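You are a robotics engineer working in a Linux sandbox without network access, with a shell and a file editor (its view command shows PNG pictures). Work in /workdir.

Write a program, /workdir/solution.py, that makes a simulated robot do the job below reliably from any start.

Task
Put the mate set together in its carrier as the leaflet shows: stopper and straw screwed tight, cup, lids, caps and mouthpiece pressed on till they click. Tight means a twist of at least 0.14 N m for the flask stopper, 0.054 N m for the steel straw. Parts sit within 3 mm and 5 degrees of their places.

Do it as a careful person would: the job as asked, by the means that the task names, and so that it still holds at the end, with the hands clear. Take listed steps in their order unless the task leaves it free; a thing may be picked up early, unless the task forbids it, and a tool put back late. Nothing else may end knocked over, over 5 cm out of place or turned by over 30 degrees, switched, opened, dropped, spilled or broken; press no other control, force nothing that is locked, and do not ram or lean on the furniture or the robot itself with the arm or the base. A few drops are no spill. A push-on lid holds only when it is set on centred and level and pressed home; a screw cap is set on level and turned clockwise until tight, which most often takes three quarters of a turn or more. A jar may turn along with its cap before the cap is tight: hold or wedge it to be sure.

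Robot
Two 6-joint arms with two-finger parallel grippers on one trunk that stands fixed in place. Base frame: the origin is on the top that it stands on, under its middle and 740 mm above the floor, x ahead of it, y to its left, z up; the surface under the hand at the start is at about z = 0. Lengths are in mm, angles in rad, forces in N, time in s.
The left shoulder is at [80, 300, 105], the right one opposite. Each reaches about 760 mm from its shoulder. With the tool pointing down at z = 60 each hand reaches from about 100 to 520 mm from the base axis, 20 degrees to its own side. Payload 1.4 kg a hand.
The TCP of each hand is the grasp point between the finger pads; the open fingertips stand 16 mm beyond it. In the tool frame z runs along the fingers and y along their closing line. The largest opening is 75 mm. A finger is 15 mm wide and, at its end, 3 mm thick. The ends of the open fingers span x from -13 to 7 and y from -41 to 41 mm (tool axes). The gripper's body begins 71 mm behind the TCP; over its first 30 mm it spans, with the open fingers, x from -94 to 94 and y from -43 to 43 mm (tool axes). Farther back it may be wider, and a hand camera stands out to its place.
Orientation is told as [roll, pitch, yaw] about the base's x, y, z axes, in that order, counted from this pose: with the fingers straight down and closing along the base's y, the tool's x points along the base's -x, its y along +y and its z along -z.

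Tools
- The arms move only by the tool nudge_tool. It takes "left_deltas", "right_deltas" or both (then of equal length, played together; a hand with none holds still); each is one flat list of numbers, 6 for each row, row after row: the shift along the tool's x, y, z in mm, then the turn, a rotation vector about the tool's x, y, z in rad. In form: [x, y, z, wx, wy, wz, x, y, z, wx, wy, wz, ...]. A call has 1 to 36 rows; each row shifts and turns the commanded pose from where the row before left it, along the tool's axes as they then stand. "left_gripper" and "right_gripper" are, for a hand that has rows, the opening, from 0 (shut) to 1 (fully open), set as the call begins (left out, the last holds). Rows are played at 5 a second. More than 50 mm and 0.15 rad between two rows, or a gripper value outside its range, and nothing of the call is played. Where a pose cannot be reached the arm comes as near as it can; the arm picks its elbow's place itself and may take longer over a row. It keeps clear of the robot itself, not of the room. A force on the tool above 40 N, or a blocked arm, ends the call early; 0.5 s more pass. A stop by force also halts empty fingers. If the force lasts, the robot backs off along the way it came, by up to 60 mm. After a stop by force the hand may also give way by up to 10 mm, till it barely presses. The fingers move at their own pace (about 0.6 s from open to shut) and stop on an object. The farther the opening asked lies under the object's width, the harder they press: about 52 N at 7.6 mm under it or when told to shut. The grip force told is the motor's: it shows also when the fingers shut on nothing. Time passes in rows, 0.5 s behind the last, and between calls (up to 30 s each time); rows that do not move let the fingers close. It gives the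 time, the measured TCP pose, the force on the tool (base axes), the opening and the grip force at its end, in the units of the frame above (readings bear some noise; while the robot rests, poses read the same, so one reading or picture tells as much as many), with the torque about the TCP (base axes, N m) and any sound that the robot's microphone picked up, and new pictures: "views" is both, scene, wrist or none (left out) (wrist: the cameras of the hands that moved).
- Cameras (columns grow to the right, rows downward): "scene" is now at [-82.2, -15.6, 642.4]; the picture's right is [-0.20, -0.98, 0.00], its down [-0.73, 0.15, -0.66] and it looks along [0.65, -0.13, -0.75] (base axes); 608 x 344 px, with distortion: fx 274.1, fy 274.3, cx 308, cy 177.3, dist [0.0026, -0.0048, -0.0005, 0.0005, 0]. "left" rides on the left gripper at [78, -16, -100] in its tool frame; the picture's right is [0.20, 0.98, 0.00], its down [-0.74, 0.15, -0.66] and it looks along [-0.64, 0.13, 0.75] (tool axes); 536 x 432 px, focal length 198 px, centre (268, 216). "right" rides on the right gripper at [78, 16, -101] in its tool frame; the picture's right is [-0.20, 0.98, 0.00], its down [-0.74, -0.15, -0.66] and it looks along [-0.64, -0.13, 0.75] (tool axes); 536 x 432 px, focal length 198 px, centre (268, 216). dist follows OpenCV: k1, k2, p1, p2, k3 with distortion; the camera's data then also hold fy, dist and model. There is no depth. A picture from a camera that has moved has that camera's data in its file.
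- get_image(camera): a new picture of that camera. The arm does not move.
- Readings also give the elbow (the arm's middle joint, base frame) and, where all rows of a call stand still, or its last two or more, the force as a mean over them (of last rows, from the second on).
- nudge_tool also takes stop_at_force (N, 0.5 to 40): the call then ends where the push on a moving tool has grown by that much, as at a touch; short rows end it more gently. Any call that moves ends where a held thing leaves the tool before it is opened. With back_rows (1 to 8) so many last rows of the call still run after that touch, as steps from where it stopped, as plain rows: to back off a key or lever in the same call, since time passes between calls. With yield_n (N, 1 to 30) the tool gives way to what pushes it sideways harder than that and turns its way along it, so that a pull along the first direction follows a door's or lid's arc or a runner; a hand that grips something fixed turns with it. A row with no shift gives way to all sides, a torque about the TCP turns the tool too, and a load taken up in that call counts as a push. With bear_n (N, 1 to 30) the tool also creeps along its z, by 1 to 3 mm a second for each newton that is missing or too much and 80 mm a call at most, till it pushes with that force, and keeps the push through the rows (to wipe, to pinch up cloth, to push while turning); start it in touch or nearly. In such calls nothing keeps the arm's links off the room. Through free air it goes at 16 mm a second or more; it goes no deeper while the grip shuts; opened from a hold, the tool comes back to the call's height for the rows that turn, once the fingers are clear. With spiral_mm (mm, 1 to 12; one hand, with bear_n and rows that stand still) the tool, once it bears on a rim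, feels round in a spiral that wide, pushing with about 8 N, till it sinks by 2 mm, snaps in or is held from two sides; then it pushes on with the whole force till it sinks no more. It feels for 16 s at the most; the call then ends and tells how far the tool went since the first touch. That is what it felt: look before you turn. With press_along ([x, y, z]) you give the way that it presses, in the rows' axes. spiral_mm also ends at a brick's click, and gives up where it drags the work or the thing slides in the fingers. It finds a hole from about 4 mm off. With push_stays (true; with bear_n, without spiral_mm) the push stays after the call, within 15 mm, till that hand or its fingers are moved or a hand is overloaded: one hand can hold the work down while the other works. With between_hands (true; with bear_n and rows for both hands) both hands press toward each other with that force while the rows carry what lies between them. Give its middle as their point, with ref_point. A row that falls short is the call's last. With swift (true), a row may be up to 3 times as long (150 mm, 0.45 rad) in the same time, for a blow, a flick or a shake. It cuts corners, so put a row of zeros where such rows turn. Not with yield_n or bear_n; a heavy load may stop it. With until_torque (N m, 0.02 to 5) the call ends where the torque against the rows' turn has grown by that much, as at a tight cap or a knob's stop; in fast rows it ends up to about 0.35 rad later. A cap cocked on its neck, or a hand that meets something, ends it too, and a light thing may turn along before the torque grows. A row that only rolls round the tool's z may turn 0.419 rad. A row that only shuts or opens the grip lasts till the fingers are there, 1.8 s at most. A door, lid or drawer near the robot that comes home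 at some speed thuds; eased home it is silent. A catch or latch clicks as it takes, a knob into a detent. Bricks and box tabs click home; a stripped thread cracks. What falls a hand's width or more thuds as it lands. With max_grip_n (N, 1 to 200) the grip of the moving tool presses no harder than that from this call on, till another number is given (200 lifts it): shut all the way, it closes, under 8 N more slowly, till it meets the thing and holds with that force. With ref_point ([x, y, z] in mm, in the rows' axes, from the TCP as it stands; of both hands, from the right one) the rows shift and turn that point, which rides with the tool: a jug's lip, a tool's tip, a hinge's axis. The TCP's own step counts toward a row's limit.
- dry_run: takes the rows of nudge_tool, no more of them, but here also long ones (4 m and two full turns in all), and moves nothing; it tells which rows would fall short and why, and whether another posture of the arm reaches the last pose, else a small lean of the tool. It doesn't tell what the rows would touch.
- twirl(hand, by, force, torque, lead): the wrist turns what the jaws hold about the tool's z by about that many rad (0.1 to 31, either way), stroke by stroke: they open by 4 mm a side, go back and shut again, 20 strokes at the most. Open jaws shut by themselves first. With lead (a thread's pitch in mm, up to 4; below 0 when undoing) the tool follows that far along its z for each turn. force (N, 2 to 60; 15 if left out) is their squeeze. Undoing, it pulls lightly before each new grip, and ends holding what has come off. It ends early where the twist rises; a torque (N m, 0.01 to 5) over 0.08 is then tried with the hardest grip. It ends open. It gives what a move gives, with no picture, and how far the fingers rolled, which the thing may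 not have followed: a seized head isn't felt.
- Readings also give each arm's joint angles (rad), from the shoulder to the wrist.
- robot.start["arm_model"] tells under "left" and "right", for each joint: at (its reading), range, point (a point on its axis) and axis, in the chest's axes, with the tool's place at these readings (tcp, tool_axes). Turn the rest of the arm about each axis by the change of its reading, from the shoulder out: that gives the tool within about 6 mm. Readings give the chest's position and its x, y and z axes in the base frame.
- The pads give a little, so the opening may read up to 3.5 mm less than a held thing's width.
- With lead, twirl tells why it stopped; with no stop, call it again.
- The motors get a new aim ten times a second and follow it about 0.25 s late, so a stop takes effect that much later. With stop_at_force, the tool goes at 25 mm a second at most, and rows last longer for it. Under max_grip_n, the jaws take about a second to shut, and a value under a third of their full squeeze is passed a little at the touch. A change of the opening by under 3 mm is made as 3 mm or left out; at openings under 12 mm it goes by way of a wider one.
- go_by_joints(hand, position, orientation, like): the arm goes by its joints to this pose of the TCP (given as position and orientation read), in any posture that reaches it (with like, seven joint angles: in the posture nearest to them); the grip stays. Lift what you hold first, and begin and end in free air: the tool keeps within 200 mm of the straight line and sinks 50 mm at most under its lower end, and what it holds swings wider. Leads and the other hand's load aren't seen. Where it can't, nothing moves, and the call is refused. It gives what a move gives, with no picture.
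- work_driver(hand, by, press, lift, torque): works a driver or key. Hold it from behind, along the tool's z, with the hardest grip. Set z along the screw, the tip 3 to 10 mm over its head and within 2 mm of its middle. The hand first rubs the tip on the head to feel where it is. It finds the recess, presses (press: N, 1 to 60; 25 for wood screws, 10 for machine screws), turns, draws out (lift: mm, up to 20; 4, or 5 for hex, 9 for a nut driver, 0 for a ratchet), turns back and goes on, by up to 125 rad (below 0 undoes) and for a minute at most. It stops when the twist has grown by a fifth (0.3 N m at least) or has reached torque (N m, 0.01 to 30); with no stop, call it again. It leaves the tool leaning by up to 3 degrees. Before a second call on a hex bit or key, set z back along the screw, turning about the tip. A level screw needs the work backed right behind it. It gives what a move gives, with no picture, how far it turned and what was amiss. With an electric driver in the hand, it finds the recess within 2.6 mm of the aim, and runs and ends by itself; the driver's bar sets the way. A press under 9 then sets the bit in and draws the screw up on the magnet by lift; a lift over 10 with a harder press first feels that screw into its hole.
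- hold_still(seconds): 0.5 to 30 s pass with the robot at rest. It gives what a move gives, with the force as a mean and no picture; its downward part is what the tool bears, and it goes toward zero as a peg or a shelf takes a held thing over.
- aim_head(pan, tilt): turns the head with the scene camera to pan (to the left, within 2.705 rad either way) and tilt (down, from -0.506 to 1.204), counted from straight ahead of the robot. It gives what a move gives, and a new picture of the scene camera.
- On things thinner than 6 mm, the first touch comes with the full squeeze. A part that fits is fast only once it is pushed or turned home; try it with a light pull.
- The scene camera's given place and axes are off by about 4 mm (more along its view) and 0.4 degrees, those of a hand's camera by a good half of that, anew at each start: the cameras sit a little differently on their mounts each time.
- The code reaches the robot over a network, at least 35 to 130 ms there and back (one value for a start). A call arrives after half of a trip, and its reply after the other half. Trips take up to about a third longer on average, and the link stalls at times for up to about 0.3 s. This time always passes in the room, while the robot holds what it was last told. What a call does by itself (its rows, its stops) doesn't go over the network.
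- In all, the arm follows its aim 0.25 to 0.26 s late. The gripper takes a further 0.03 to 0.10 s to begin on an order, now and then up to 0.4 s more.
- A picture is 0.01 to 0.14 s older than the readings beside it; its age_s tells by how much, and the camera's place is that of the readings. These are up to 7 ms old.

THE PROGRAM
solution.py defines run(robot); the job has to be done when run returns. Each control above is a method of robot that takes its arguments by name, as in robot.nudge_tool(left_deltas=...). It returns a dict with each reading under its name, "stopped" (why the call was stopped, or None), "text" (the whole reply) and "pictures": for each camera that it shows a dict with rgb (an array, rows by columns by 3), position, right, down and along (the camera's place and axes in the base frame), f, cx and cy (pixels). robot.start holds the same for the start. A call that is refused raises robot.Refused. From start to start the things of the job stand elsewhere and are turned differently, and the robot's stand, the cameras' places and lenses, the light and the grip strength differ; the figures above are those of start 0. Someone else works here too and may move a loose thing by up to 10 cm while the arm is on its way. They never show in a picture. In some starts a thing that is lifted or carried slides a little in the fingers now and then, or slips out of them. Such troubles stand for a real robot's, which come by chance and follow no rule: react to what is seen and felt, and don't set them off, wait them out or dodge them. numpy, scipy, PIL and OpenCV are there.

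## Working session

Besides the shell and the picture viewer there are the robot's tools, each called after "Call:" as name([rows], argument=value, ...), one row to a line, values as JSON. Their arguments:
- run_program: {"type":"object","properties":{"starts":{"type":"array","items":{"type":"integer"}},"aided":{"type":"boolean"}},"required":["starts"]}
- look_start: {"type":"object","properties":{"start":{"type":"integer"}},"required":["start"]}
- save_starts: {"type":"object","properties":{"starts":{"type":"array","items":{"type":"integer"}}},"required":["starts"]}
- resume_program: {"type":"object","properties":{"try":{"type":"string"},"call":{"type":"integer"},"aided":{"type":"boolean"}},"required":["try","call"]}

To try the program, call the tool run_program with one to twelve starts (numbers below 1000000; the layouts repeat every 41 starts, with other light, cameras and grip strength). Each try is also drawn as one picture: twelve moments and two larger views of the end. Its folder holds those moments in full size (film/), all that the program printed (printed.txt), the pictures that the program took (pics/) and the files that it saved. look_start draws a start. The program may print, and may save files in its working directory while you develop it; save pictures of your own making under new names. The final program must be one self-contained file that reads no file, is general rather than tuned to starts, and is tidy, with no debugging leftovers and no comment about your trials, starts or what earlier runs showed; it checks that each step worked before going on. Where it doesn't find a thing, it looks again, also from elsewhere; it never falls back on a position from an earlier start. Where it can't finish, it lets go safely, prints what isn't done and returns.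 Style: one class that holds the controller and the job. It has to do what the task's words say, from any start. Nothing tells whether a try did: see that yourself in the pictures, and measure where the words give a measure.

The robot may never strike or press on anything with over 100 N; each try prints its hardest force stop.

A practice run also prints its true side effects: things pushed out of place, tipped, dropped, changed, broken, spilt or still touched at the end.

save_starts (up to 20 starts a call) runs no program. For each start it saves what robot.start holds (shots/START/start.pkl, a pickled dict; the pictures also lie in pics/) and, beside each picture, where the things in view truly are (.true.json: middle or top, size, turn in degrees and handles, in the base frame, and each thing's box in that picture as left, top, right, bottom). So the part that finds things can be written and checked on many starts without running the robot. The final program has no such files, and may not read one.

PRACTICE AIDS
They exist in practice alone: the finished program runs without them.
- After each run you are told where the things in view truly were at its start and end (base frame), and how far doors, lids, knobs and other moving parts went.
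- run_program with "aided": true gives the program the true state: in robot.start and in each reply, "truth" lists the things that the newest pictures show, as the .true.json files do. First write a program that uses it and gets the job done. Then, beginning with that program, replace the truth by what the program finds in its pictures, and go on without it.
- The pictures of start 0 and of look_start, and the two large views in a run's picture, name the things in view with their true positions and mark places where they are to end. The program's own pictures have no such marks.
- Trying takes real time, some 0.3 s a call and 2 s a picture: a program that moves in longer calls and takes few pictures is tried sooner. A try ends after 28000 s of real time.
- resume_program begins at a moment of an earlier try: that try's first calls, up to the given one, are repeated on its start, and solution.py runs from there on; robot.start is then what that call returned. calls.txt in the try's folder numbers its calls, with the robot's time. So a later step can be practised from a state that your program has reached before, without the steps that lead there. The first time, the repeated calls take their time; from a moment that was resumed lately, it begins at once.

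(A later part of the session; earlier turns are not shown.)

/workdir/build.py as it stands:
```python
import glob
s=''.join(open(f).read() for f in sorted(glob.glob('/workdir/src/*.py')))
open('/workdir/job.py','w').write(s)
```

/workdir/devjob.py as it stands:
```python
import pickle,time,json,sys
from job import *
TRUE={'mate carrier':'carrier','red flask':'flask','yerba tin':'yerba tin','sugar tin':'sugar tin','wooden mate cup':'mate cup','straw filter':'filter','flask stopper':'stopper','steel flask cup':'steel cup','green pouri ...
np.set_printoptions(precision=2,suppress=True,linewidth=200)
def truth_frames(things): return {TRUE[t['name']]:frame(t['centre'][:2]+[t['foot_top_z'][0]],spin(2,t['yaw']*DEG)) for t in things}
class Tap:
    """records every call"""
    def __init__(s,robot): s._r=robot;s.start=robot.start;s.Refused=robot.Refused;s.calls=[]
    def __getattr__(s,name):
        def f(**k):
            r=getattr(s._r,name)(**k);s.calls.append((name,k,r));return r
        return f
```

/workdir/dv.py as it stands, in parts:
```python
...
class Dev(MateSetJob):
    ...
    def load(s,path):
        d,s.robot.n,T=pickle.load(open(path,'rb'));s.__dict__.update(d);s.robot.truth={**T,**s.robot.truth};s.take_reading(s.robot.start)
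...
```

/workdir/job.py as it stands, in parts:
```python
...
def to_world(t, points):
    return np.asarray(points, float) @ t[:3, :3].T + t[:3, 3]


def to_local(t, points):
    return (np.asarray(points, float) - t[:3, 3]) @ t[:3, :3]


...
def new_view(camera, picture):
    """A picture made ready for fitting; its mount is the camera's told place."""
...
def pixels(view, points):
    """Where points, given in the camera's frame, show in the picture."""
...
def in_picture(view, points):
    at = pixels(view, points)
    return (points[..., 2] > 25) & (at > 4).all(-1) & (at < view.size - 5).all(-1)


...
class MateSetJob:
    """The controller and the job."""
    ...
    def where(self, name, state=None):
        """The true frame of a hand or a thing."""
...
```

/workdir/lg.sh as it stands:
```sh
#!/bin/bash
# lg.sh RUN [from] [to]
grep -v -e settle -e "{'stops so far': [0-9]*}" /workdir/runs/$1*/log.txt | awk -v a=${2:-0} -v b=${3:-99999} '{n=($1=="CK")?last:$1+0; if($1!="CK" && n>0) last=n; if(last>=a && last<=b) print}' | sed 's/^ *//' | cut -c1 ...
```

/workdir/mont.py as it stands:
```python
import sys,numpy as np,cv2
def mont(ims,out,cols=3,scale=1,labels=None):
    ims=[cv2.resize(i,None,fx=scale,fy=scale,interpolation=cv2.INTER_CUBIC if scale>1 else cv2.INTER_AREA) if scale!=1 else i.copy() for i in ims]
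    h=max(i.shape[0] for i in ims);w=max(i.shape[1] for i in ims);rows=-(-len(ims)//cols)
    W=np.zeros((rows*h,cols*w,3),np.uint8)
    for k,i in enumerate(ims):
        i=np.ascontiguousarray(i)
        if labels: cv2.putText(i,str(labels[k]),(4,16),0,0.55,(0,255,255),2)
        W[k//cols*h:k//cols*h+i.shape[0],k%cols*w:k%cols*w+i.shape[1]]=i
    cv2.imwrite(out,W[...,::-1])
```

```bash
cd /workdir; sort -n /tmp/mem.txt | tail -1; W=165 ./lg.sh 024_start0 | grep -v -e ' plan ' -e delivered -e '^CK' | head -130; grep '^CK' runs/024_start0/log.txt | sed -n '1p;$p'
```

```text
1966
25 relocated holder by 1 holder yaw -22 z 0 tilt 0 xy [353.0, -457.0] [ 356.   -454.33]
survey 
26 !! {'left hand out of reach, approached as far as the arm can': 'row 3 (row 3: joint 4 at its end (1 is at the shoulder); short by 1.0 mm and 0.087 rad)'}
far [121.3, 551.9, 295.5] [-0.009, -0.501, 1.278]
back [-0.52 -4.53  4.5 ] [-0.01  0.32 -0.01]
29 ASSEMBLE flask
45 picked F[-3.  2. -5.] T[ 0.01 -0.07 -0.02] op 57.3 g 52 flask yaw -174 z 66 tilt 2 xy [600.0, 152.0] pinch [  0.6  -0.4 127.6]
62 flask lined up 2 cams off [-0.   0.  25.7] lean 0.0 true [1. 0.] dz 26.0 tilt 0
68 flask lowered F[ 1. -0. -0.] T[-0.03  0.02  0.01] op 57.3 g 52 off [ 1.4 -0.9  0.8] lean 0.7 true [1. 0.] dz 0.0 tilt 1
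73 flask DONE off [ 0.3 -0.4  0.3] lean 0.2 true [ 1. -1.] dz 0.0 tilt 0
73 ASSEMBLE steel cup
90 picked F[-0. -1. -2.] T[-0.02  0.    0.02] op 55.7 g 36 steel cup yaw 104 z 30 tilt 1 xy [376.0, 54.0] pinch [ 0.4  0.7 31.6]
111 steel cup lined up 2 cams off [ 0.3 -0.  32.6] lean 0.1 true [ 0. -1.] dz 33.2 tilt 0
118 steel cup lowered F[-1.  0.  2.] T[-0.03 -0.02  0.01] op 55.7 g 36 off [0.6 0.2 2.3] lean 0.4 true [0. 0.] dz 2.2 tilt 1
123 !! {'heard': 'snap'}
128 steel cup DONE off [-0.3  0.2  0.9] lean 0.2 true [0. 0.] dz 1.2 tilt 0
128 ASSEMBLE filter
140 orient 4 views 66 -> 30 filter yaw 33 z 0 tilt 0 xy [364.0, -11.0] [1.27 1.27 1.22 1.28 1.29 1.31 1.26 1.26 1.25 1.2  1.14 1.17 1.16 1.13 1.2  1.42 1.71 1.66 1.3
155 picked F[-1. -1. -2.] T[ 0.    0.   -0.01] op 13.1 g 24 filter yaw 27 z 27 tilt 2 xy [363.0, -10.0] pinch [-0.6 -0.8 43.8]
167 filter lined up 1 cams off [-0.2 -0.3 25.4] lean 0.2 true [-0.  1.] dz 26.0 tilt 0
173 filter lowered F[-1.  0.  4.] T[ 0.03 -0.03 -0.01] op 13.1 g 24 off [ 0.3 -0.4 -1.2] lean 0.1 true [-0.  0.] dz 0.0 tilt 0
178 filter DONE off [ 0.7 -0.   0.1] lean 0.7 true [-0.  0.] dz 0.0 tilt 0
178 ASSEMBLE straw
194 picked F[-2.  0. -2.] T[-0.01 -0.04 -0.02] op 13.8 g 30 straw yaw -112 z 79 tilt 0 xy [353.0, -457.0] pinch [-0.1 -0.  74.4]
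208 straw lined up 1 cams off [-0.1 -0.4 10.9] lean 0.2 true [-1.  1.] dz 11.8 tilt 2
211 straw lowered F[0. 2. 3.] T[-0.04  0.04 -0.04] op 13.8 g 30 off [ 0.7 -1.7  1.9] lean 0.1 true [-3.  0.] dz 2.8 tilt 2
213 stroke 1.2 push 3 F[-2. -2.  3.] T[0.03 0.01 0.03] op 13.8 g 31 z 144.5
218 SETBACK straw : no clear way for the right hand |  | missed set()
220 ASSEMBLE straw
220 SETBACK straw : no clear way for the right hand |  | missed set()
222 ASSEMBLE mouthpiece
238 picked F[ 0. -0. -2.] T[-0.02  0.   -0.04] op 12.2 g 31 mouthpiece yaw -112 z 59 tilt 1 xy [334.0, -502.0] pinch [-0.3 -0.  10.2]
255 mouthpiece lined up 2 cams off [ 0.   0.3 16.4] lean 0.2 true [0. 1.] dz 16.2 tilt 2
259 mouthpiece lowered F[ 1. -2.  2.] T[ 0.04 -0.07  0.04] op 12.2 g 30 off [1.3 1.6 6.1] lean 0.5 true [1. 0.] dz 8.2 tilt 2
260 mouthpiece probe F[-1. -1.  1.] T[ 0.   -0.07 -0.01] op 12.2 g 31 off [1.3 0.8 8.3] lean 1.0 true [1. 0.] dz 8.2 tilt 2
262 mouthpiece probe F[-0.  0.  4.] T[ 0.   -0.04 -0.04] op 12.2 g 30 off [0.2 1.  6.4] lean 0.2 true [0. 0.] dz 6.2 tilt 2
264 mouthpiece probe F[0. 1. 7.] T[ 0.01 -0.03  0.01] op 12.2 g 30 off [-0.8  0.   5.3] lean 0.2 true [ 0. -1.] dz 5.2 tilt 2
266 mouthpiece probe F[-0. -0. 10.] T[-0.04 -0.04  0.  ] op 12.2 g 31 off [-0.3  0.3  4. ] lean 0.2 true [0. 0.] dz 3.2 tilt 3
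267 !! {'heard': 'snap'}
268 mouthpiece probe F[ 1. -1. 12.] T[-0.04 -0.12 -0.01] op 12.2 g 31 off [-0.2 -0.   0.6] lean 0.5 true [0. 0.] dz 0.2 tilt 3
274 mouthpiece DONE off [ 0.4 -0.   0.5] lean 0.7 true [0. 0.] dz 0.2 tilt 3
274 ASSEMBLE sugar tin
290 picked F[-2.  2. -3.] T[0.01 0.   0.  ] op 43.5 g 25 sugar tin yaw 8 z 39 tilt 0 xy [522.0, -548.0] pinch [-0.   0.2 60.3]
300 sugar tin lined up 2 cams off [ 0.2  0.4 28. ] lean 0.2 true [2. 1.] dz 28.0 tilt 0
307 sugar tin lowered F[ 0. -1.  2.] T[-0.04  0.06 -0.02] op 43.5 g 25 off [ 0.2  0.3 -0.1] lean 0.4 true [ 2. -0.] dz 0.0 tilt 1
312 sugar tin DONE off [ 1.2 -0.7 -0.6] lean 0.1 true [ 1. -1.] dz 0.0 tilt 0
312 ASSEMBLE yellow lid
331 picked F[-0.  0. -1.] T[0.02 0.01 0.01] op 42.9 g 42 yellow lid yaw 120 z 36 tilt 1 xy [420.0, -75.0] pinch [-0.4 -0.3 14.8]
339 yellow lid lined up 2 cams off [ 0.1  0.5 11.6] lean 0.1 true [-1.  1.] dz 10.6 tilt 0
343 yellow lid lowered F[-0.  1.  5.] T[-0.02  0.04  0.01] op 42.9 g 41 off [-0.4  0.3  1.8] lean 0.6 true [0. 0.] dz 0.6 tilt 1
347 !! {'heard': 'snap'}
352 yellow lid DONE off [0.1 0.  0.2] lean 0.3 true [0. 0.] dz -0.4 tilt 0
352 ASSEMBLE yellow cap
369 picked F[-0. -0. -1.] T[ 0.01  0.02 -0.06] op 20.8 g 31 yellow cap yaw -69 z 27 tilt 1 xy [462.0, -324.0] pinch [-0.5 -0.2  9.5]
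382 yellow cap lined up 2 cams off [ 0.2  0.3 15.5] lean 0.4 true [1. 0.] dz 15.9 tilt 0
386 yellow cap lowered F[1. 1. 3.] T[-0.02  0.   -0.01] op 20.8 g 30 off [-0.4 -0.2  1.9] lean 0.4 true [0. 0.] dz 1.9 tilt 1
390 !! {'heard': 'snap'}
395 yellow cap DONE off [-0.2 -0.3  0.2] lean 0.5 true [0. 0.] dz 0.9 tilt 0
395 ASSEMBLE yerba tin
414 picked F[-1. -1. -2.] T[-0.02 -0.01  0.02] op 53.4 g 26 yerba tin yaw -108 z 31 tilt 2 xy [316.0, 137.0] pinch [ 0.8  0.5 75.9]
443 yerba tin lined up 2 cams off [ 0.7 -0.1 25.3] lean 0.1 true [0. 0.] dz 25.0 tilt 0
449 yerba tin lowered F[-1. -0.  3.] T[ 0.01  0.   -0.01] op 53.4 g 25 off [-0.1  0.1 -0.2] lean 0.1 true [1. 0.] dz 0.0 tilt 0
454 yerba tin DONE off [ 0.8 -1.7 -0. ] lean 0.6 true [-1. -1.] dz 0.0 tilt 0
454 ASSEMBLE green lid
472 picked F[-4. -0. -1.] T[ 0.01 -0.07  0.03] op 52.8 g 42 green lid yaw -66 z 44 tilt 0 xy [542.0, 339.0] pinch [-0.3 -0.  15.5]
476 green lid lined up 1 cams off [304.5 -21.1 -98.8] lean 1.1 true [179. 247.] dz -99.3 tilt 0
480 green lid lowered F[-2.  1.  0.] T[-0.02 -0.06  0.  ] op 52.8 g 42 off [ 302.6  -19.7 -107.8] lean 0.6 true [177. 247.] dz -107.3 tilt 0
503 picked F[-1. -1. -1.] T[ 0.02 -0.02 -0.01] op 53.1 g 42 green lid yaw -95 z 34 tilt 1 xy [410.0, 144.0] pinch [-0.6 -1.6 14.7]
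511 green lid lined up 2 cams off [-0.1  0.3 12.8] lean 0.2 true [0. 0.] dz 11.7 tilt 1
515 green lid lowered F[1. 0. 4.] T[ 0.09 -0.02  0.05] op 52.8 g 42 off [0.6 0.8 0.9] lean 0.4 true [0. 0.] dz 0.7 tilt 0
520 !! {'heard': 'snap'}
525 green lid DONE off [0.4 0.6 0. ] lean 0.4 true [0. 0.] dz -0.3 tilt 0
525 ASSEMBLE green cap
542 picked F[-1. -3. -1.] T[ 0.03 -0.04 -0.04] op 26.2 g 30 green cap yaw -159 z 33 tilt 0 xy [451.0, 42.0] pinch [-0.7 -0.7  8.1]
551 green cap lined up 1 cams off [-0.1 -0.2 15.4] lean 0.1 true [0. 0.] dz 15.9 tilt 0
555 green cap lowered F[-1. -1.  1.] T[ 0.05  0.01 -0.02] op 26.2 g 31 off [-0.4  0.5  1.3] lean 0.3 true [0. 0.] dz 1.9 tilt 0
560 !! {'heard': 'snap'}
565 green cap DONE off [-0.5 -1.1  1.4] lean 1.0 true [0. 0.] dz 0.9 tilt 0
CK survey call 25 81s wait 42 cpu 24 t 73 rss 478
CK green cap call 565 1301s wait 1181 cpu 105 t 1219 rss 478
```

```bash
cd /workdir && for s in 4 6 7; do echo == $s; W=150 ./lg.sh 024_start$s | grep -e SETBACK -e '!!' -e orient -e relocated -e mouthpiece -e 'straw [lD]' -e 'cap low' -e 'cup low' -e survey | grep -v -e heard -e '^CK' -e ASSEMBLE; done
```

```text
== 4
survey 
26 !! {'left hand out of reach, approached as far as the arm can': 'row 3 (row 3: joint 4 at its end (1 is at the shoulder); short by 0.0 mm and 0.105
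134 steel cup lowered F[-2.  2.  1.] T[-0.01 -0.03 -0.03] op 56.4 g 41 off [-1.5 -0.6  2.6] lean 0.2 true [0. 1.] dz 2.2 tilt 0
155 orient 4 views 130 -> 130 filter yaw -49 z 0 tilt 0 xy [192.0, -76.0] [1.33 1.21 1.14 1.11 1.13 1.12 0.99 1.01 1.17 1.15 1.13 1.07 1.09 1.12 1.09 
223 straw lined up 2 cams off [ 0.1 -0.4 10.3] lean 0.1 true [-1.  0.] dz 9.8 tilt 1
226 straw lowered F[0. 2. 3.] T[-0.06  0.02 -0.04] op 13.8 g 30 off [-0.2  0.4  3.1] lean 0.3 true [-1. -1.] dz 2.8 tilt 1
296 !! stopped in row 3 (left hand): the torque grew by the amount asked; the commanded pose is now the measured one
301 !! stopped in row 3 (left hand): the torque grew by the amount asked; the commanded pose is now the measured one
305 straw DONE off [ 0.  -0.3  0.1] lean 1.0 true [ 0. -1.] dz -0.2 tilt 0
322 picked F[-1. -0. -1.] T[ 0.01 -0.03  0.01] op 12.4 g 32 mouthpiece yaw -124 z 61 tilt 0 xy [199.0, -407.0] pinch [-1.1  0.6 10.2]
331 mouthpiece lined up 2 cams off [ 0.3  0.4 18.8] lean 0.1 true [0. 0.] dz 19.2 tilt 0
335 mouthpiece lowered F[-1. -1.  0.] T[ 0.01 -0.05 -0.02] op 12.4 g 32 off [-0.6 -1.2  9.5] lean 0.3 true [ 0. -1.] dz 9.2 tilt 0
336 mouthpiece probe F[-0. -2.  0.] T[ 0.04 -0.01  0.02] op 12.4 g 32 off [-0.9 -0.   9.5] lean 0.1 true [ 0. -1.] dz 9.2 tilt 0
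338 mouthpiece probe F[0. 0. 3.] T[0.04 0.02 0.01] op 12.4 g 32 off [-0.3 -0.2  9. ] lean 0.1 true [0. 0.] dz 9.2 tilt 0
340 mouthpiece probe F[0. 0. 5.] T[ 0.06 -0.02  0.01] op 12.4 g 32 off [-1.7 -0.5  6.4] lean 0.7 true [ 0. -1.] dz 6.2 tilt 0
342 mouthpiece probe F[0. 2. 9.] T[ 0.02  0.   -0.03] op 12.4 g 32 off [ 0.4 -0.3  4.7] lean 0.1 true [0. 0.] dz 5.2 tilt 1
344 mouthpiece probe F[ 0.  1. 12.] T[ 0.08 -0.04 -0.02] op 12.4 g 32 off [ 1.7 -0.3  3.6] lean 0.8 true [1. 0.] dz 4.2 tilt 1
346 mouthpiece probe F[-0. -1. 11.] T[ 0.13 -0.01 -0.01] op 12.4 g 32 off [ 0.3 -0.  -0.3] lean 0.3 true [0. 0.] dz 0.2 tilt 0
347 mouthpiece delivered off [ 0.4 -0.  -0.2] lean 0.4 true [0. 0.] dz 0.2 tilt 0
352 mouthpiece DONE off [0.5 1.  0.3] lean 0.2 true [0. 0.] dz 0.2 tilt 0
479 yellow cap lowered F[-1.  1.  1.] T[-0.03  0.   -0.04] op 20.7 g 31 off [-0.1  0.6  1.5] lean 0.6 true [0. 1.] dz 1.9 tilt 2
601 green cap lowered F[-3.  4. -1.] T[-0.05 -0.06 -0.03] op 26.0 g 29 off [-0.1  0.   0.7] lean 0.0 true [0. 0.] dz 1.9 tilt 1
== 6
survey 
24 !! {'left hand out of reach, approached as far as the arm can': 'row 3 (row 3: joint 4 at its end (1 is at the shoulder); short by 1.0 mm and 0.087
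97 steel cup lowered F[0. 1. 1.] T[-0.04  0.01 -0.01] op 55.8 g 35 off [ 0.5 -0.3 29.8] lean 0.2 true [ 0. -1.] dz 29.2 tilt 0
131 orient 4 views 125 -> 80 filter yaw -99 z 0 tilt 0 xy [274.0, -235.0] [1.72 1.64 1.63 1.55 1.55 1.46 1.49 1.52 1.55 1.53 1.59 1.67 1.63 1.66 1.77 
216 straw lined up 2 cams off [-0.4 -0.2 11.2] lean 0.2 true [1. 0.] dz 10.8 tilt 1
219 straw lowered F[-2. -1.  0.] T[ 0.05 -0.08 -0.02] op 14.0 g 32 off [-0.5  0.6  2.7] lean 0.2 true [1. 0.] dz 2.8 tilt 1
301 !! stopped in row 8 (left hand): the torque grew by the amount asked; the commanded pose is now the measured one
306 !! stopped in row 3 (left hand): the torque grew by the amount asked; the commanded pose is now the measured one
310 straw DONE off [ 0.9 -0.3 -0.5] lean 0.4 true [0. 0.] dz -0.2 tilt 0
327 picked F[-0.  0. -1.] T[ 0.02 -0.01 -0.02] op 12.1 g 34 mouthpiece yaw -76 z 56 tilt 1 xy [481.0, -414.0] pinch [ 1.  -0.5 10.9]
353 mouthpiece lined up 2 cams off [ 0.3 -0.1 15.6] lean 0.4 true [1. 0.] dz 14.2 tilt 8
356 mouthpiece lowered F[-2. -0.  1.] T[ 0.01 -0.03 -0.05] op 12.1 g 33 off [-1.  -1.5  9.2] lean 0.2 true [ 1. -1.] dz 8.2 tilt 8
357 mouthpiece probe F[-2. -2.  1.] T[ 0.03 -0.04 -0.08] op 12.1 g 33 off [-0.7 -1.1  9.4] lean 0.4 true [ 1. -1.] dz 8.2 tilt 8
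359 mouthpiece probe F[ 0. -0.  3.] T[ 0.   -0.01  0.  ] op 12.1 g 34 off [-0.3 -1.8  8.7] lean 0.5 true [ 0. -1.] dz 8.2 tilt 8
361 mouthpiece probe F[-1. -1.  5.] T[ 0.01 -0.08  0.01] op 12.1 g 33 off [ 0.2 -2.8  7.3] lean 0.6 true [ 1. -2.] dz 6.2 tilt 7
363 mouthpiece probe F[0. 0. 9.] T[-0.02 -0.08 -0.09] op 12.1 g 34 off [ 0.6 -3.2  5. ] lean 0.9 true [ 1. -1.] dz 4.2 tilt 7
365 mouthpiece probe F[-2. -2. 10.] T[ 0.02 -0.09 -0.01] op 12.1 g 34 off [ 1.1 -4.1  4.3] lean 1.3 true [ 1. -1.] dz 4.2 tilt 7
367 mouthpiece probe F[-1. -1. 13.] T[ 0.03 -0.13 -0.05] op 12.1 g 34 off [ 3.  -5.6  4. ] lean 1.5 true [ 3. -1.] dz 3.2 tilt 6
369 mouthpiece probe F[-1. -0. 14.] T[ 0.05 -0.14 -0.03] op 12.1 g 33 off [  4.8 -10.3  -0.6] lean 2.2 true [ 4. -2.] dz 0.2 tilt 5
370 mouthpiece delivered off [  4.8 -10.6  -0.7] lean 2.0 true [ 4. -2.] dz 0.2 tilt 5
411 SETBACK mouthpiece : the mouthpiece is not to be found | mouthpiece:9 | missed {'mouthpiece'}
446 SETBACK mouthpiece : the mouthpiece is not to be found | mouthpiece:8 | missed {'mouthpiece'}
564 yellow cap lowered F[-1.  0.  2.] T[-0.04 -0.04  0.  ] op 21.1 g 32 off [ 0.2 -0.7  1.7] lean 0.2 true [0. 0.] dz 1.9 tilt 1
674 green cap lowered F[-2.  2.  1.] T[-0.02 -0.01 -0.03] op 26.1 g 34 off [-0.4  1.2  1.5] lean 0.4 true [0. 0.] dz 1.9 tilt 1
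== 7
survey yellow cap:6
26 !! {'left hand out of reach, approached as far as the arm can': 'row 3 (row 3: joint 4 at its end (1 is at the shoulder); short by 2.0 mm and 0.122
104 steel cup lowered F[-3.  1.  2.] T[ 0.03  0.01 -0.04] op 56.4 g 34 off [ 328.8   27.6 -170.2] lean 0.8 true [ 312. -111.] dz -169.8 tilt 1
154 steel cup lowered F[-1. -3. -1.] T[ 0.01 -0.03 -0.04] op 56.4 g 34 off [0.8 0.2 2.5] lean 0.1 true [ 0. -1.] dz 2.2 tilt 0
175 orient 4 views 140 -> 140 filter yaw 140 z 0 tilt 0 xy [280.0, -209.0] [2.   1.73 1.61 1.61 1.56 1.62 1.59 1.57 1.48 1.48 1.47 1.51 1.43 1.46 1.48
233 straw lined up 1 cams off [-0.  -0.2 13.3] lean 0.2 true [0. 2.] dz 12.8 tilt 2
236 straw lowered F[ 0. -1.  3.] T[ 0.03  0.   -0.01] op 14.0 g 32 off [-0.9  0.2  2.8] lean 0.4 true [0. 2.] dz 2.8 tilt 1
243 SETBACK straw : no clear way for the right hand |  | missed set()
245 SETBACK straw : no clear way for the right hand |  | missed set()
265 picked F[ 0. -0. -1.] T[-0.01 -0.04  0.03] op 12.8 g 33 mouthpiece yaw -90 z 60 tilt 0 xy [381.0, -301.0] pinch [-0.9 -0.   8.7]
273 !! {'right hand out of reach, approached as far as the arm can': 'row 1 (row 1: the arm would meet the other arm; short by 6.0 mm and 0.017 rad)'}
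274 !! {'right hand out of reach, approached as far as the arm can': 'row 1 (row 1: the arm would meet the other arm; short by 9.0 mm and 0.017 rad)'}
275 !! {'right hand out of reach, approached as far as the arm can': 'row 1 (row 1: the arm would meet the other arm; short by 8.0 mm and 0.017 rad)'}
277 !! {'right hand out of reach, approached as far as the arm can': 'row 1 (row 1: joint 4 at its end (1 is at the shoulder); short by 11.0 mm and 0.
278 !! {'right hand out of reach, approached as far as the arm can': 'row 1 (row 1: the arm would meet the other arm; short by 8.0 mm and 0.035 rad)'}
279 !! {'right hand out of reach, approached as far as the arm can': 'row 1 (row 1: the arm would meet the other arm; short by 10.0 mm and 0.017 rad)'
280 !! {'right hand out of reach, approached as far as the arm can': 'row 1 (row 1: the arm would meet the other arm; short by 9.0 mm and 0.017 rad)'}
282 !! {'right hand out of reach, approached as far as the arm can': 'row 1 (row 1: joint 4 at its end (1 is at the shoulder); short by 10.0 mm and 0.
283 !! {'right hand out of reach, approached as far as the arm can': 'row 1 (row 1: joint 4 at its end (1 is at the shoulder); short by 9.0 mm and 0.0
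284 !! {'right hand out of reach, approached as far as the arm can': 'row 1 (row 1: joint 4 at its end (1 is at the shoulder); short by 9.0 mm and 0.0
285 !! {'right hand out of reach, approached as far as the arm can': 'row 1 (row 1: joint 4 at its end (1 is at the shoulder); short by 9.0 mm and 0.0
287 !! {'right hand out of reach, approached as far as the arm can': 'row 1 (row 1: joint 4 at its end (1 is at the shoulder); short by 10.0 mm and 0.
288 !! {'right hand out of reach, approached as far as the arm can': 'row 1 (row 1: joint 4 at its end (1 is at the shoulder); short by 9.0 mm and 0.0
289 !! {'right hand out of reach, approached as far as the arm can': 'row 1 (row 1: joint 4 at its end (1 is at the shoulder); short by 10.0 mm and 0.
290 !! {'right hand out of reach, approached as far as the arm can': 'row 1 (row 1: joint 4 at its end (1 is at the shoulder); short by 10.0 mm and 0.
291 mouthpiece lined up 2 cams off [ 1.8  0.4 19.1] lean 3.3 true [-1. -4.] dz 17.2 tilt 6
293 mouthpiece lowered F[-0. -1. -1.] T[ 0.03 -0.01 -0.01] op 12.4 g 31 off [ 1.8  0.4 19.1] lean 3.3 true [-1. -4.] dz 17.2 tilt 6
294 mouthpiece probe F[ 1. -0. -1.] T[ 0.03 -0.03  0.02] op 12.4 g 31 off [ 2.   0.7 19.1] lean 3.9 true [-1. -4.] dz 17.2 tilt 6
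296 mouthpiece probe F[ 1. -1. -1.] T[-0.02  0.01  0.04] op 12.4 g 31 off [ 2.3  1.  19.2] lean 4.3 true [-1. -4.] dz 17.2 tilt 6
298 mouthpiece probe F[-0.  0. -2.] T[ 0.02  0.02 -0.01] op 12.4 g 31 off [ 2.6  1.2 19.2] lean 4.7 true [-1. -4.] dz 17.2 tilt 6
300 mouthpiece probe F[ 0.  0. -1.] T[ 0.05  0.02 -0.02] op 12.4 g 31 off [ 2.8  1.4 19.3] lean 5.1 true [-1. -4.] dz 17.2 tilt 6
302 mouthpiece probe F[-0. -0. -1.] T[ 0.02 -0.03  0.04] op 12.4 g 32 off [ 3.   1.6 19.5] lean 5.4 true [-1. -4.] dz 17.2 tilt 6
304 mouthpiece probe F[-0. -0. -0.] T[ 0.02  0.02 -0.02] op 12.4 g 32 off [ 3.2  1.8 19.5] lean 5.6 true [-1. -4.] dz 17.2 tilt 6
305 !! {'right hand out of reach, approached as far as the arm can': 'row 1 (row 1: the arm would meet the other arm; short by 3.0 mm and 0.017 rad)'}
306 mouthpiece probe F[-0. -1. -1.] T[0.04 0.01 0.  ] op 12.4 g 31 off [ 3.3  2.1 19.7] lean 5.9 true [-1. -4.] dz 17.2 tilt 6
308 mouthpiece probe F[-0. -0. -1.] T[ 0.02 -0.01  0.01] op 12.4 g 31 off [ 3.5  2.3 19.8] lean 6.1 true [-1. -4.] dz 17.2 tilt 6
309 !! {'right hand out of reach, approached as far as the arm can': 'row 1 (row 1: the arm would meet the other arm; short by 4.0 mm and 0.017 rad)'}
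310 mouthpiece probe F[ 0. -1. -0.] T[ 0.03 -0.02  0.  ] op 12.4 g 31 off [ 3.7  2.4 19.8] lean 6.3 true [-1. -4.] dz 17.2 tilt 6
311 !! {'right hand out of reach, approached as far as the arm can': 'row 1 (row 1: the arm would meet the other arm; short by 3.0 mm and 0.017 rad)'}
312 mouthpiece probe F[-0. -1. -1.] T[ 0.03  0.01 -0.04] op 12.4 g 31 off [ 3.8  2.6 19.9] lean 6.5 true [-1. -4.] dz 17.2 tilt 6
314 mouthpiece probe F[ 0. -1. -1.] T[ 0.02  0.   -0.02] op 12.4 g 31 off [ 3.9  2.7 19.9] lean 6.7 true [-1. -4.] dz 17.2 tilt 6
316 mouthpiece probe F[-0.  0. -0.] T[ 0.02 -0.01  0.01] op 12.4 g 31 off [ 4.   2.7 19.9] lean 6.8 true [-1. -4.] dz 17.2 tilt 6
318 mouthpiece probe F[-1. -0. -0.] T[0.04 0.05 0.01] op 12.4 g 30 off [ 4.2  2.8 20. ] lean 6.9 true [-1. -4.] dz 17.2 tilt 6
320 mouthpiece probe F[-0.  0.  0.] T[-0.01  0.02  0.01] op 12.4 g 31 off [ 4.2  2.9 20. ] lean 7.0 true [-1. -4.] dz 17.2 tilt 6
322 mouthpiece probe F[-0. -1. -1.] T[ 0.01 -0.01  0.  ] op 12.4 g 31 off [ 4.3  3.  20. ] lean 7.1 true [-1. -4.] dz 17.2 tilt 6
324 mouthpiece probe F[-1. -0. -1.] T[ 0.03  0.   -0.01] op 12.4 g 31 off [ 4.4  3.1 20. ] lean 7.2 true [-1. -4.] dz 17.2 tilt 6
327 !! {'right hand out of reach, approached as far as the arm can': 'row 4 (row 4: joint 4 at its end (1 is at the shoulder); short by 9.0 mm and 0.0
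330 SETBACK mouthpiece : no room for the hand with the mouthpiece | mouthpiece:7 | missed set()
343 mouthpiece lined up 1 cams off [ 148.1 -281.3 -134.4] lean 0.7 true [ 244. -205.] dz -136.8 tilt 14
345 mouthpiece lowered F[-2. -1.  9.] T[ 0.05 -0.06 -0.02] op 12.4 g 31 off [ 148.1 -281.6 -134.4] lean 1.1 true [ 245. -205.] dz -136.8 tilt 15
345 mouthpiece delivered off [ 148.1 -281.6 -134.4] lean 1.1 true [ 245. -205.] dz -136.8 tilt 15
354 SETBACK mouthpiece : the mouthpiece is not where it was | mouthpiece:91 | missed {'mouthpiece'}
485 yellow cap lowered F[ 0. -2.  1.] T[ 0.04 -0.07 -0.04] op 20.8 g 33 off [ 0.2 -0.4  1.4] lean 0.4 true [0. 0.] dz 1.9 tilt 0
608 green cap lowered F[-1. -3.  2.] T[ 0.01 -0.03 -0.02] op 25.6 g 32 off [ 0.  -0.2  2. ] lean 0.6 true [1. 1.] dz 1.9 tilt 1
```

```bash
cd /workdir && cat > vz.py <<'EOF'
"""vz.py RUN a b name [cols] [half]: crops round a thing, with the state's outline before the fit, and the truth"""
import sys,glob
from dv import *
from mont import mont
class Rb: start=pickle.load(open('/workdir/shots/0/start.pkl','rb'));Refused=Exception
def state(f):
    d,raw,T=pickle.load(open(f,'rb'));J=MateSetJob(Rb);J.__dict__.update(d)
    p=dict(raw);p['rgb']=cv2.imdecode(raw['rgb'],1);cam=f[:-4].split('_')[-1];v=new_view(cam,p)
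    if cam in HANDS: v.mount=J.mounts[cam]
    J.pin(v);J.T=T;v.rgb=p['rgb'];return J,v
def files(run,a,b):
    d=glob.glob('/workdir/runs/%s*'%run)[0]
    return [f for f in sorted(glob.glob(d+'/s[0-9]*.pkl')) if a<=int(f.split('/')[-1][1:5])<=b]
def ck(run,n):
    J=MateSetJob(Rb);d,_,J.T=pickle.load(open(glob.glob('/workdir/runs/%s*/ck_%d.pkl'%(run,n))[0],'rb'));J.__dict__.update(d);return J
if __name__=='__main__':
    name=sys.argv[4];cols=int(sys.argv[5]) if len(sys.argv)>5 else 5;h=int(sys.argv[6]) if len(sys.argv)>6 else 50;ims=[];L=[]
    for f in files(sys.argv[1],int(sys.argv[2]),int(sys.argv[3])):
        J,v=state(f)
        if name not in J.things: continue
        c=to_local(v.lens,to_world(J.where(name),[[0,0,SHAPES[name].height/2]]))
        if not in_picture(v,c)[0]: continue
        c=pixels(v,c)[0];k=150/h;M=np.array([[k,0,150-k*c[0]],[0,k,150-k*c[1]]]);im=cv2.warpAffine(v.rgb,M,(300,300),flags=cv2.INTER_CUBIC)
        F=J.fit(v,name)
        if F:
            for p,a in zip(F.trace.at,F.agreeing): cv2.circle(im,tuple((M@[*p,1]).round().astype(int).tolist()),1,(0,255,0) if a>.5 else (255,0,0),-1)
        if v.camera in HANDS: im=im[::-1,::-1].copy()
        ims.append(im);L.append(f.split('/')[-1][2:-4]+(' %.2f'%F.support if F else '')+(' t%d'%J.T[name]['tilt'] if name in J.T else ''))
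    mont(ims,'v/a.png',cols,1,L)
EOF
python vz.py 024_start6 327 361 mouthpiece 5 40; grep settle runs/024_start6/log.txt | awk '$1>327 && $1<356'
```

```text
    334 settle 4 calls miss 1.02 lag [  2. -14.  22. -19. -11.  -2.]
    337 settle 2 calls miss 0.42 lag [  4.  -9.  10. -10.  -6.  -2.]
    342 settle 4 calls miss 0.62 lag [  1. -14.  18. -12. -10.  -6.]
    347 settle 4 calls miss 0.88 lag [  3.  -8.  15. -15.  -7.  -2.]
    352 settle 4 calls miss 0.67 lag [  4. -10.  12. -11.  -8.  -1.]
```

View /workdir/v/a.png

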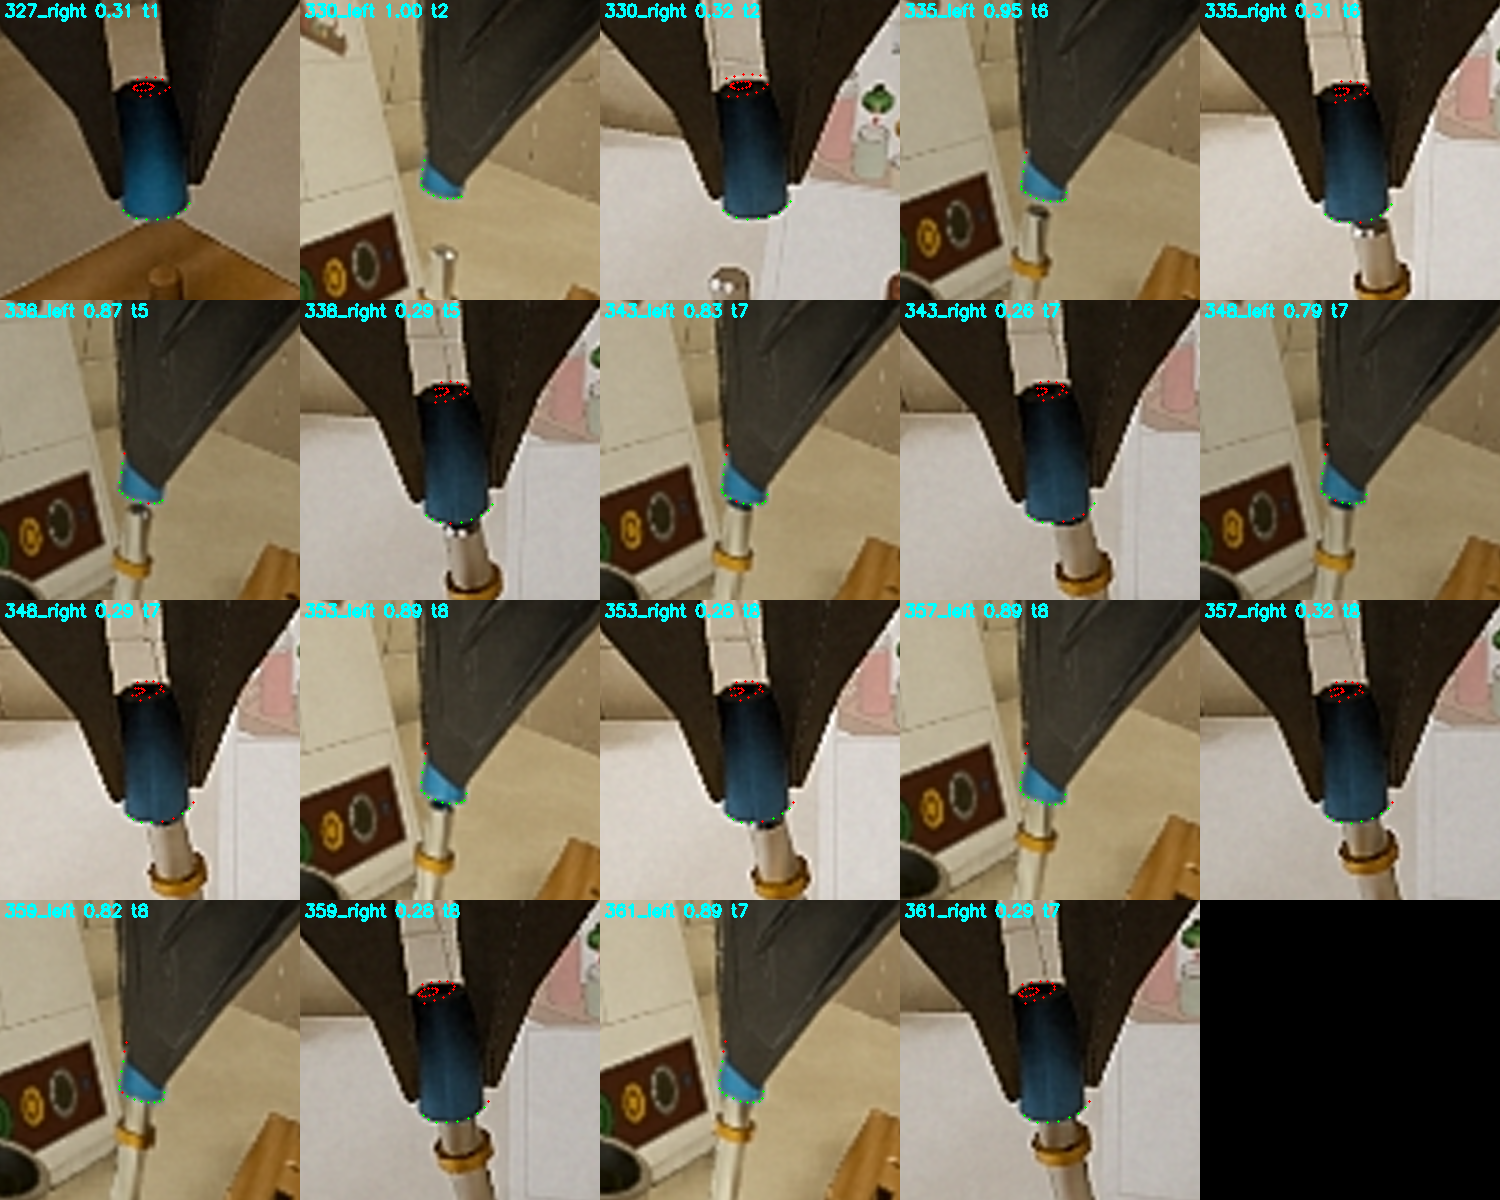

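```bash
cd /workdir; wc -l src/*.py dv.py build.py; ls runs | tail -20
```

```text
   235 src/10_geometry.py
   222 src/20_shapes.py
    41 src/22_parts.py
   174 src/25_pictures.py
   106 src/30_state.py
   216 src/40_motion.py
   347 src/50_seeing.py
   116 src/55_plans.py
   265 src/60_handling.py
    56 src/80_job.py
    91 dv.py
     3 build.py
  1872 total
012_start0
013_start0
014_start0
014_start41
015_start0
016_start0
017_start0
018_start0
019_start0
020_start0
021_start0
022_start0
023_start0
023_start1
023_start2
023_start3
024_start0
024_start4
024_start6
024_start7
```

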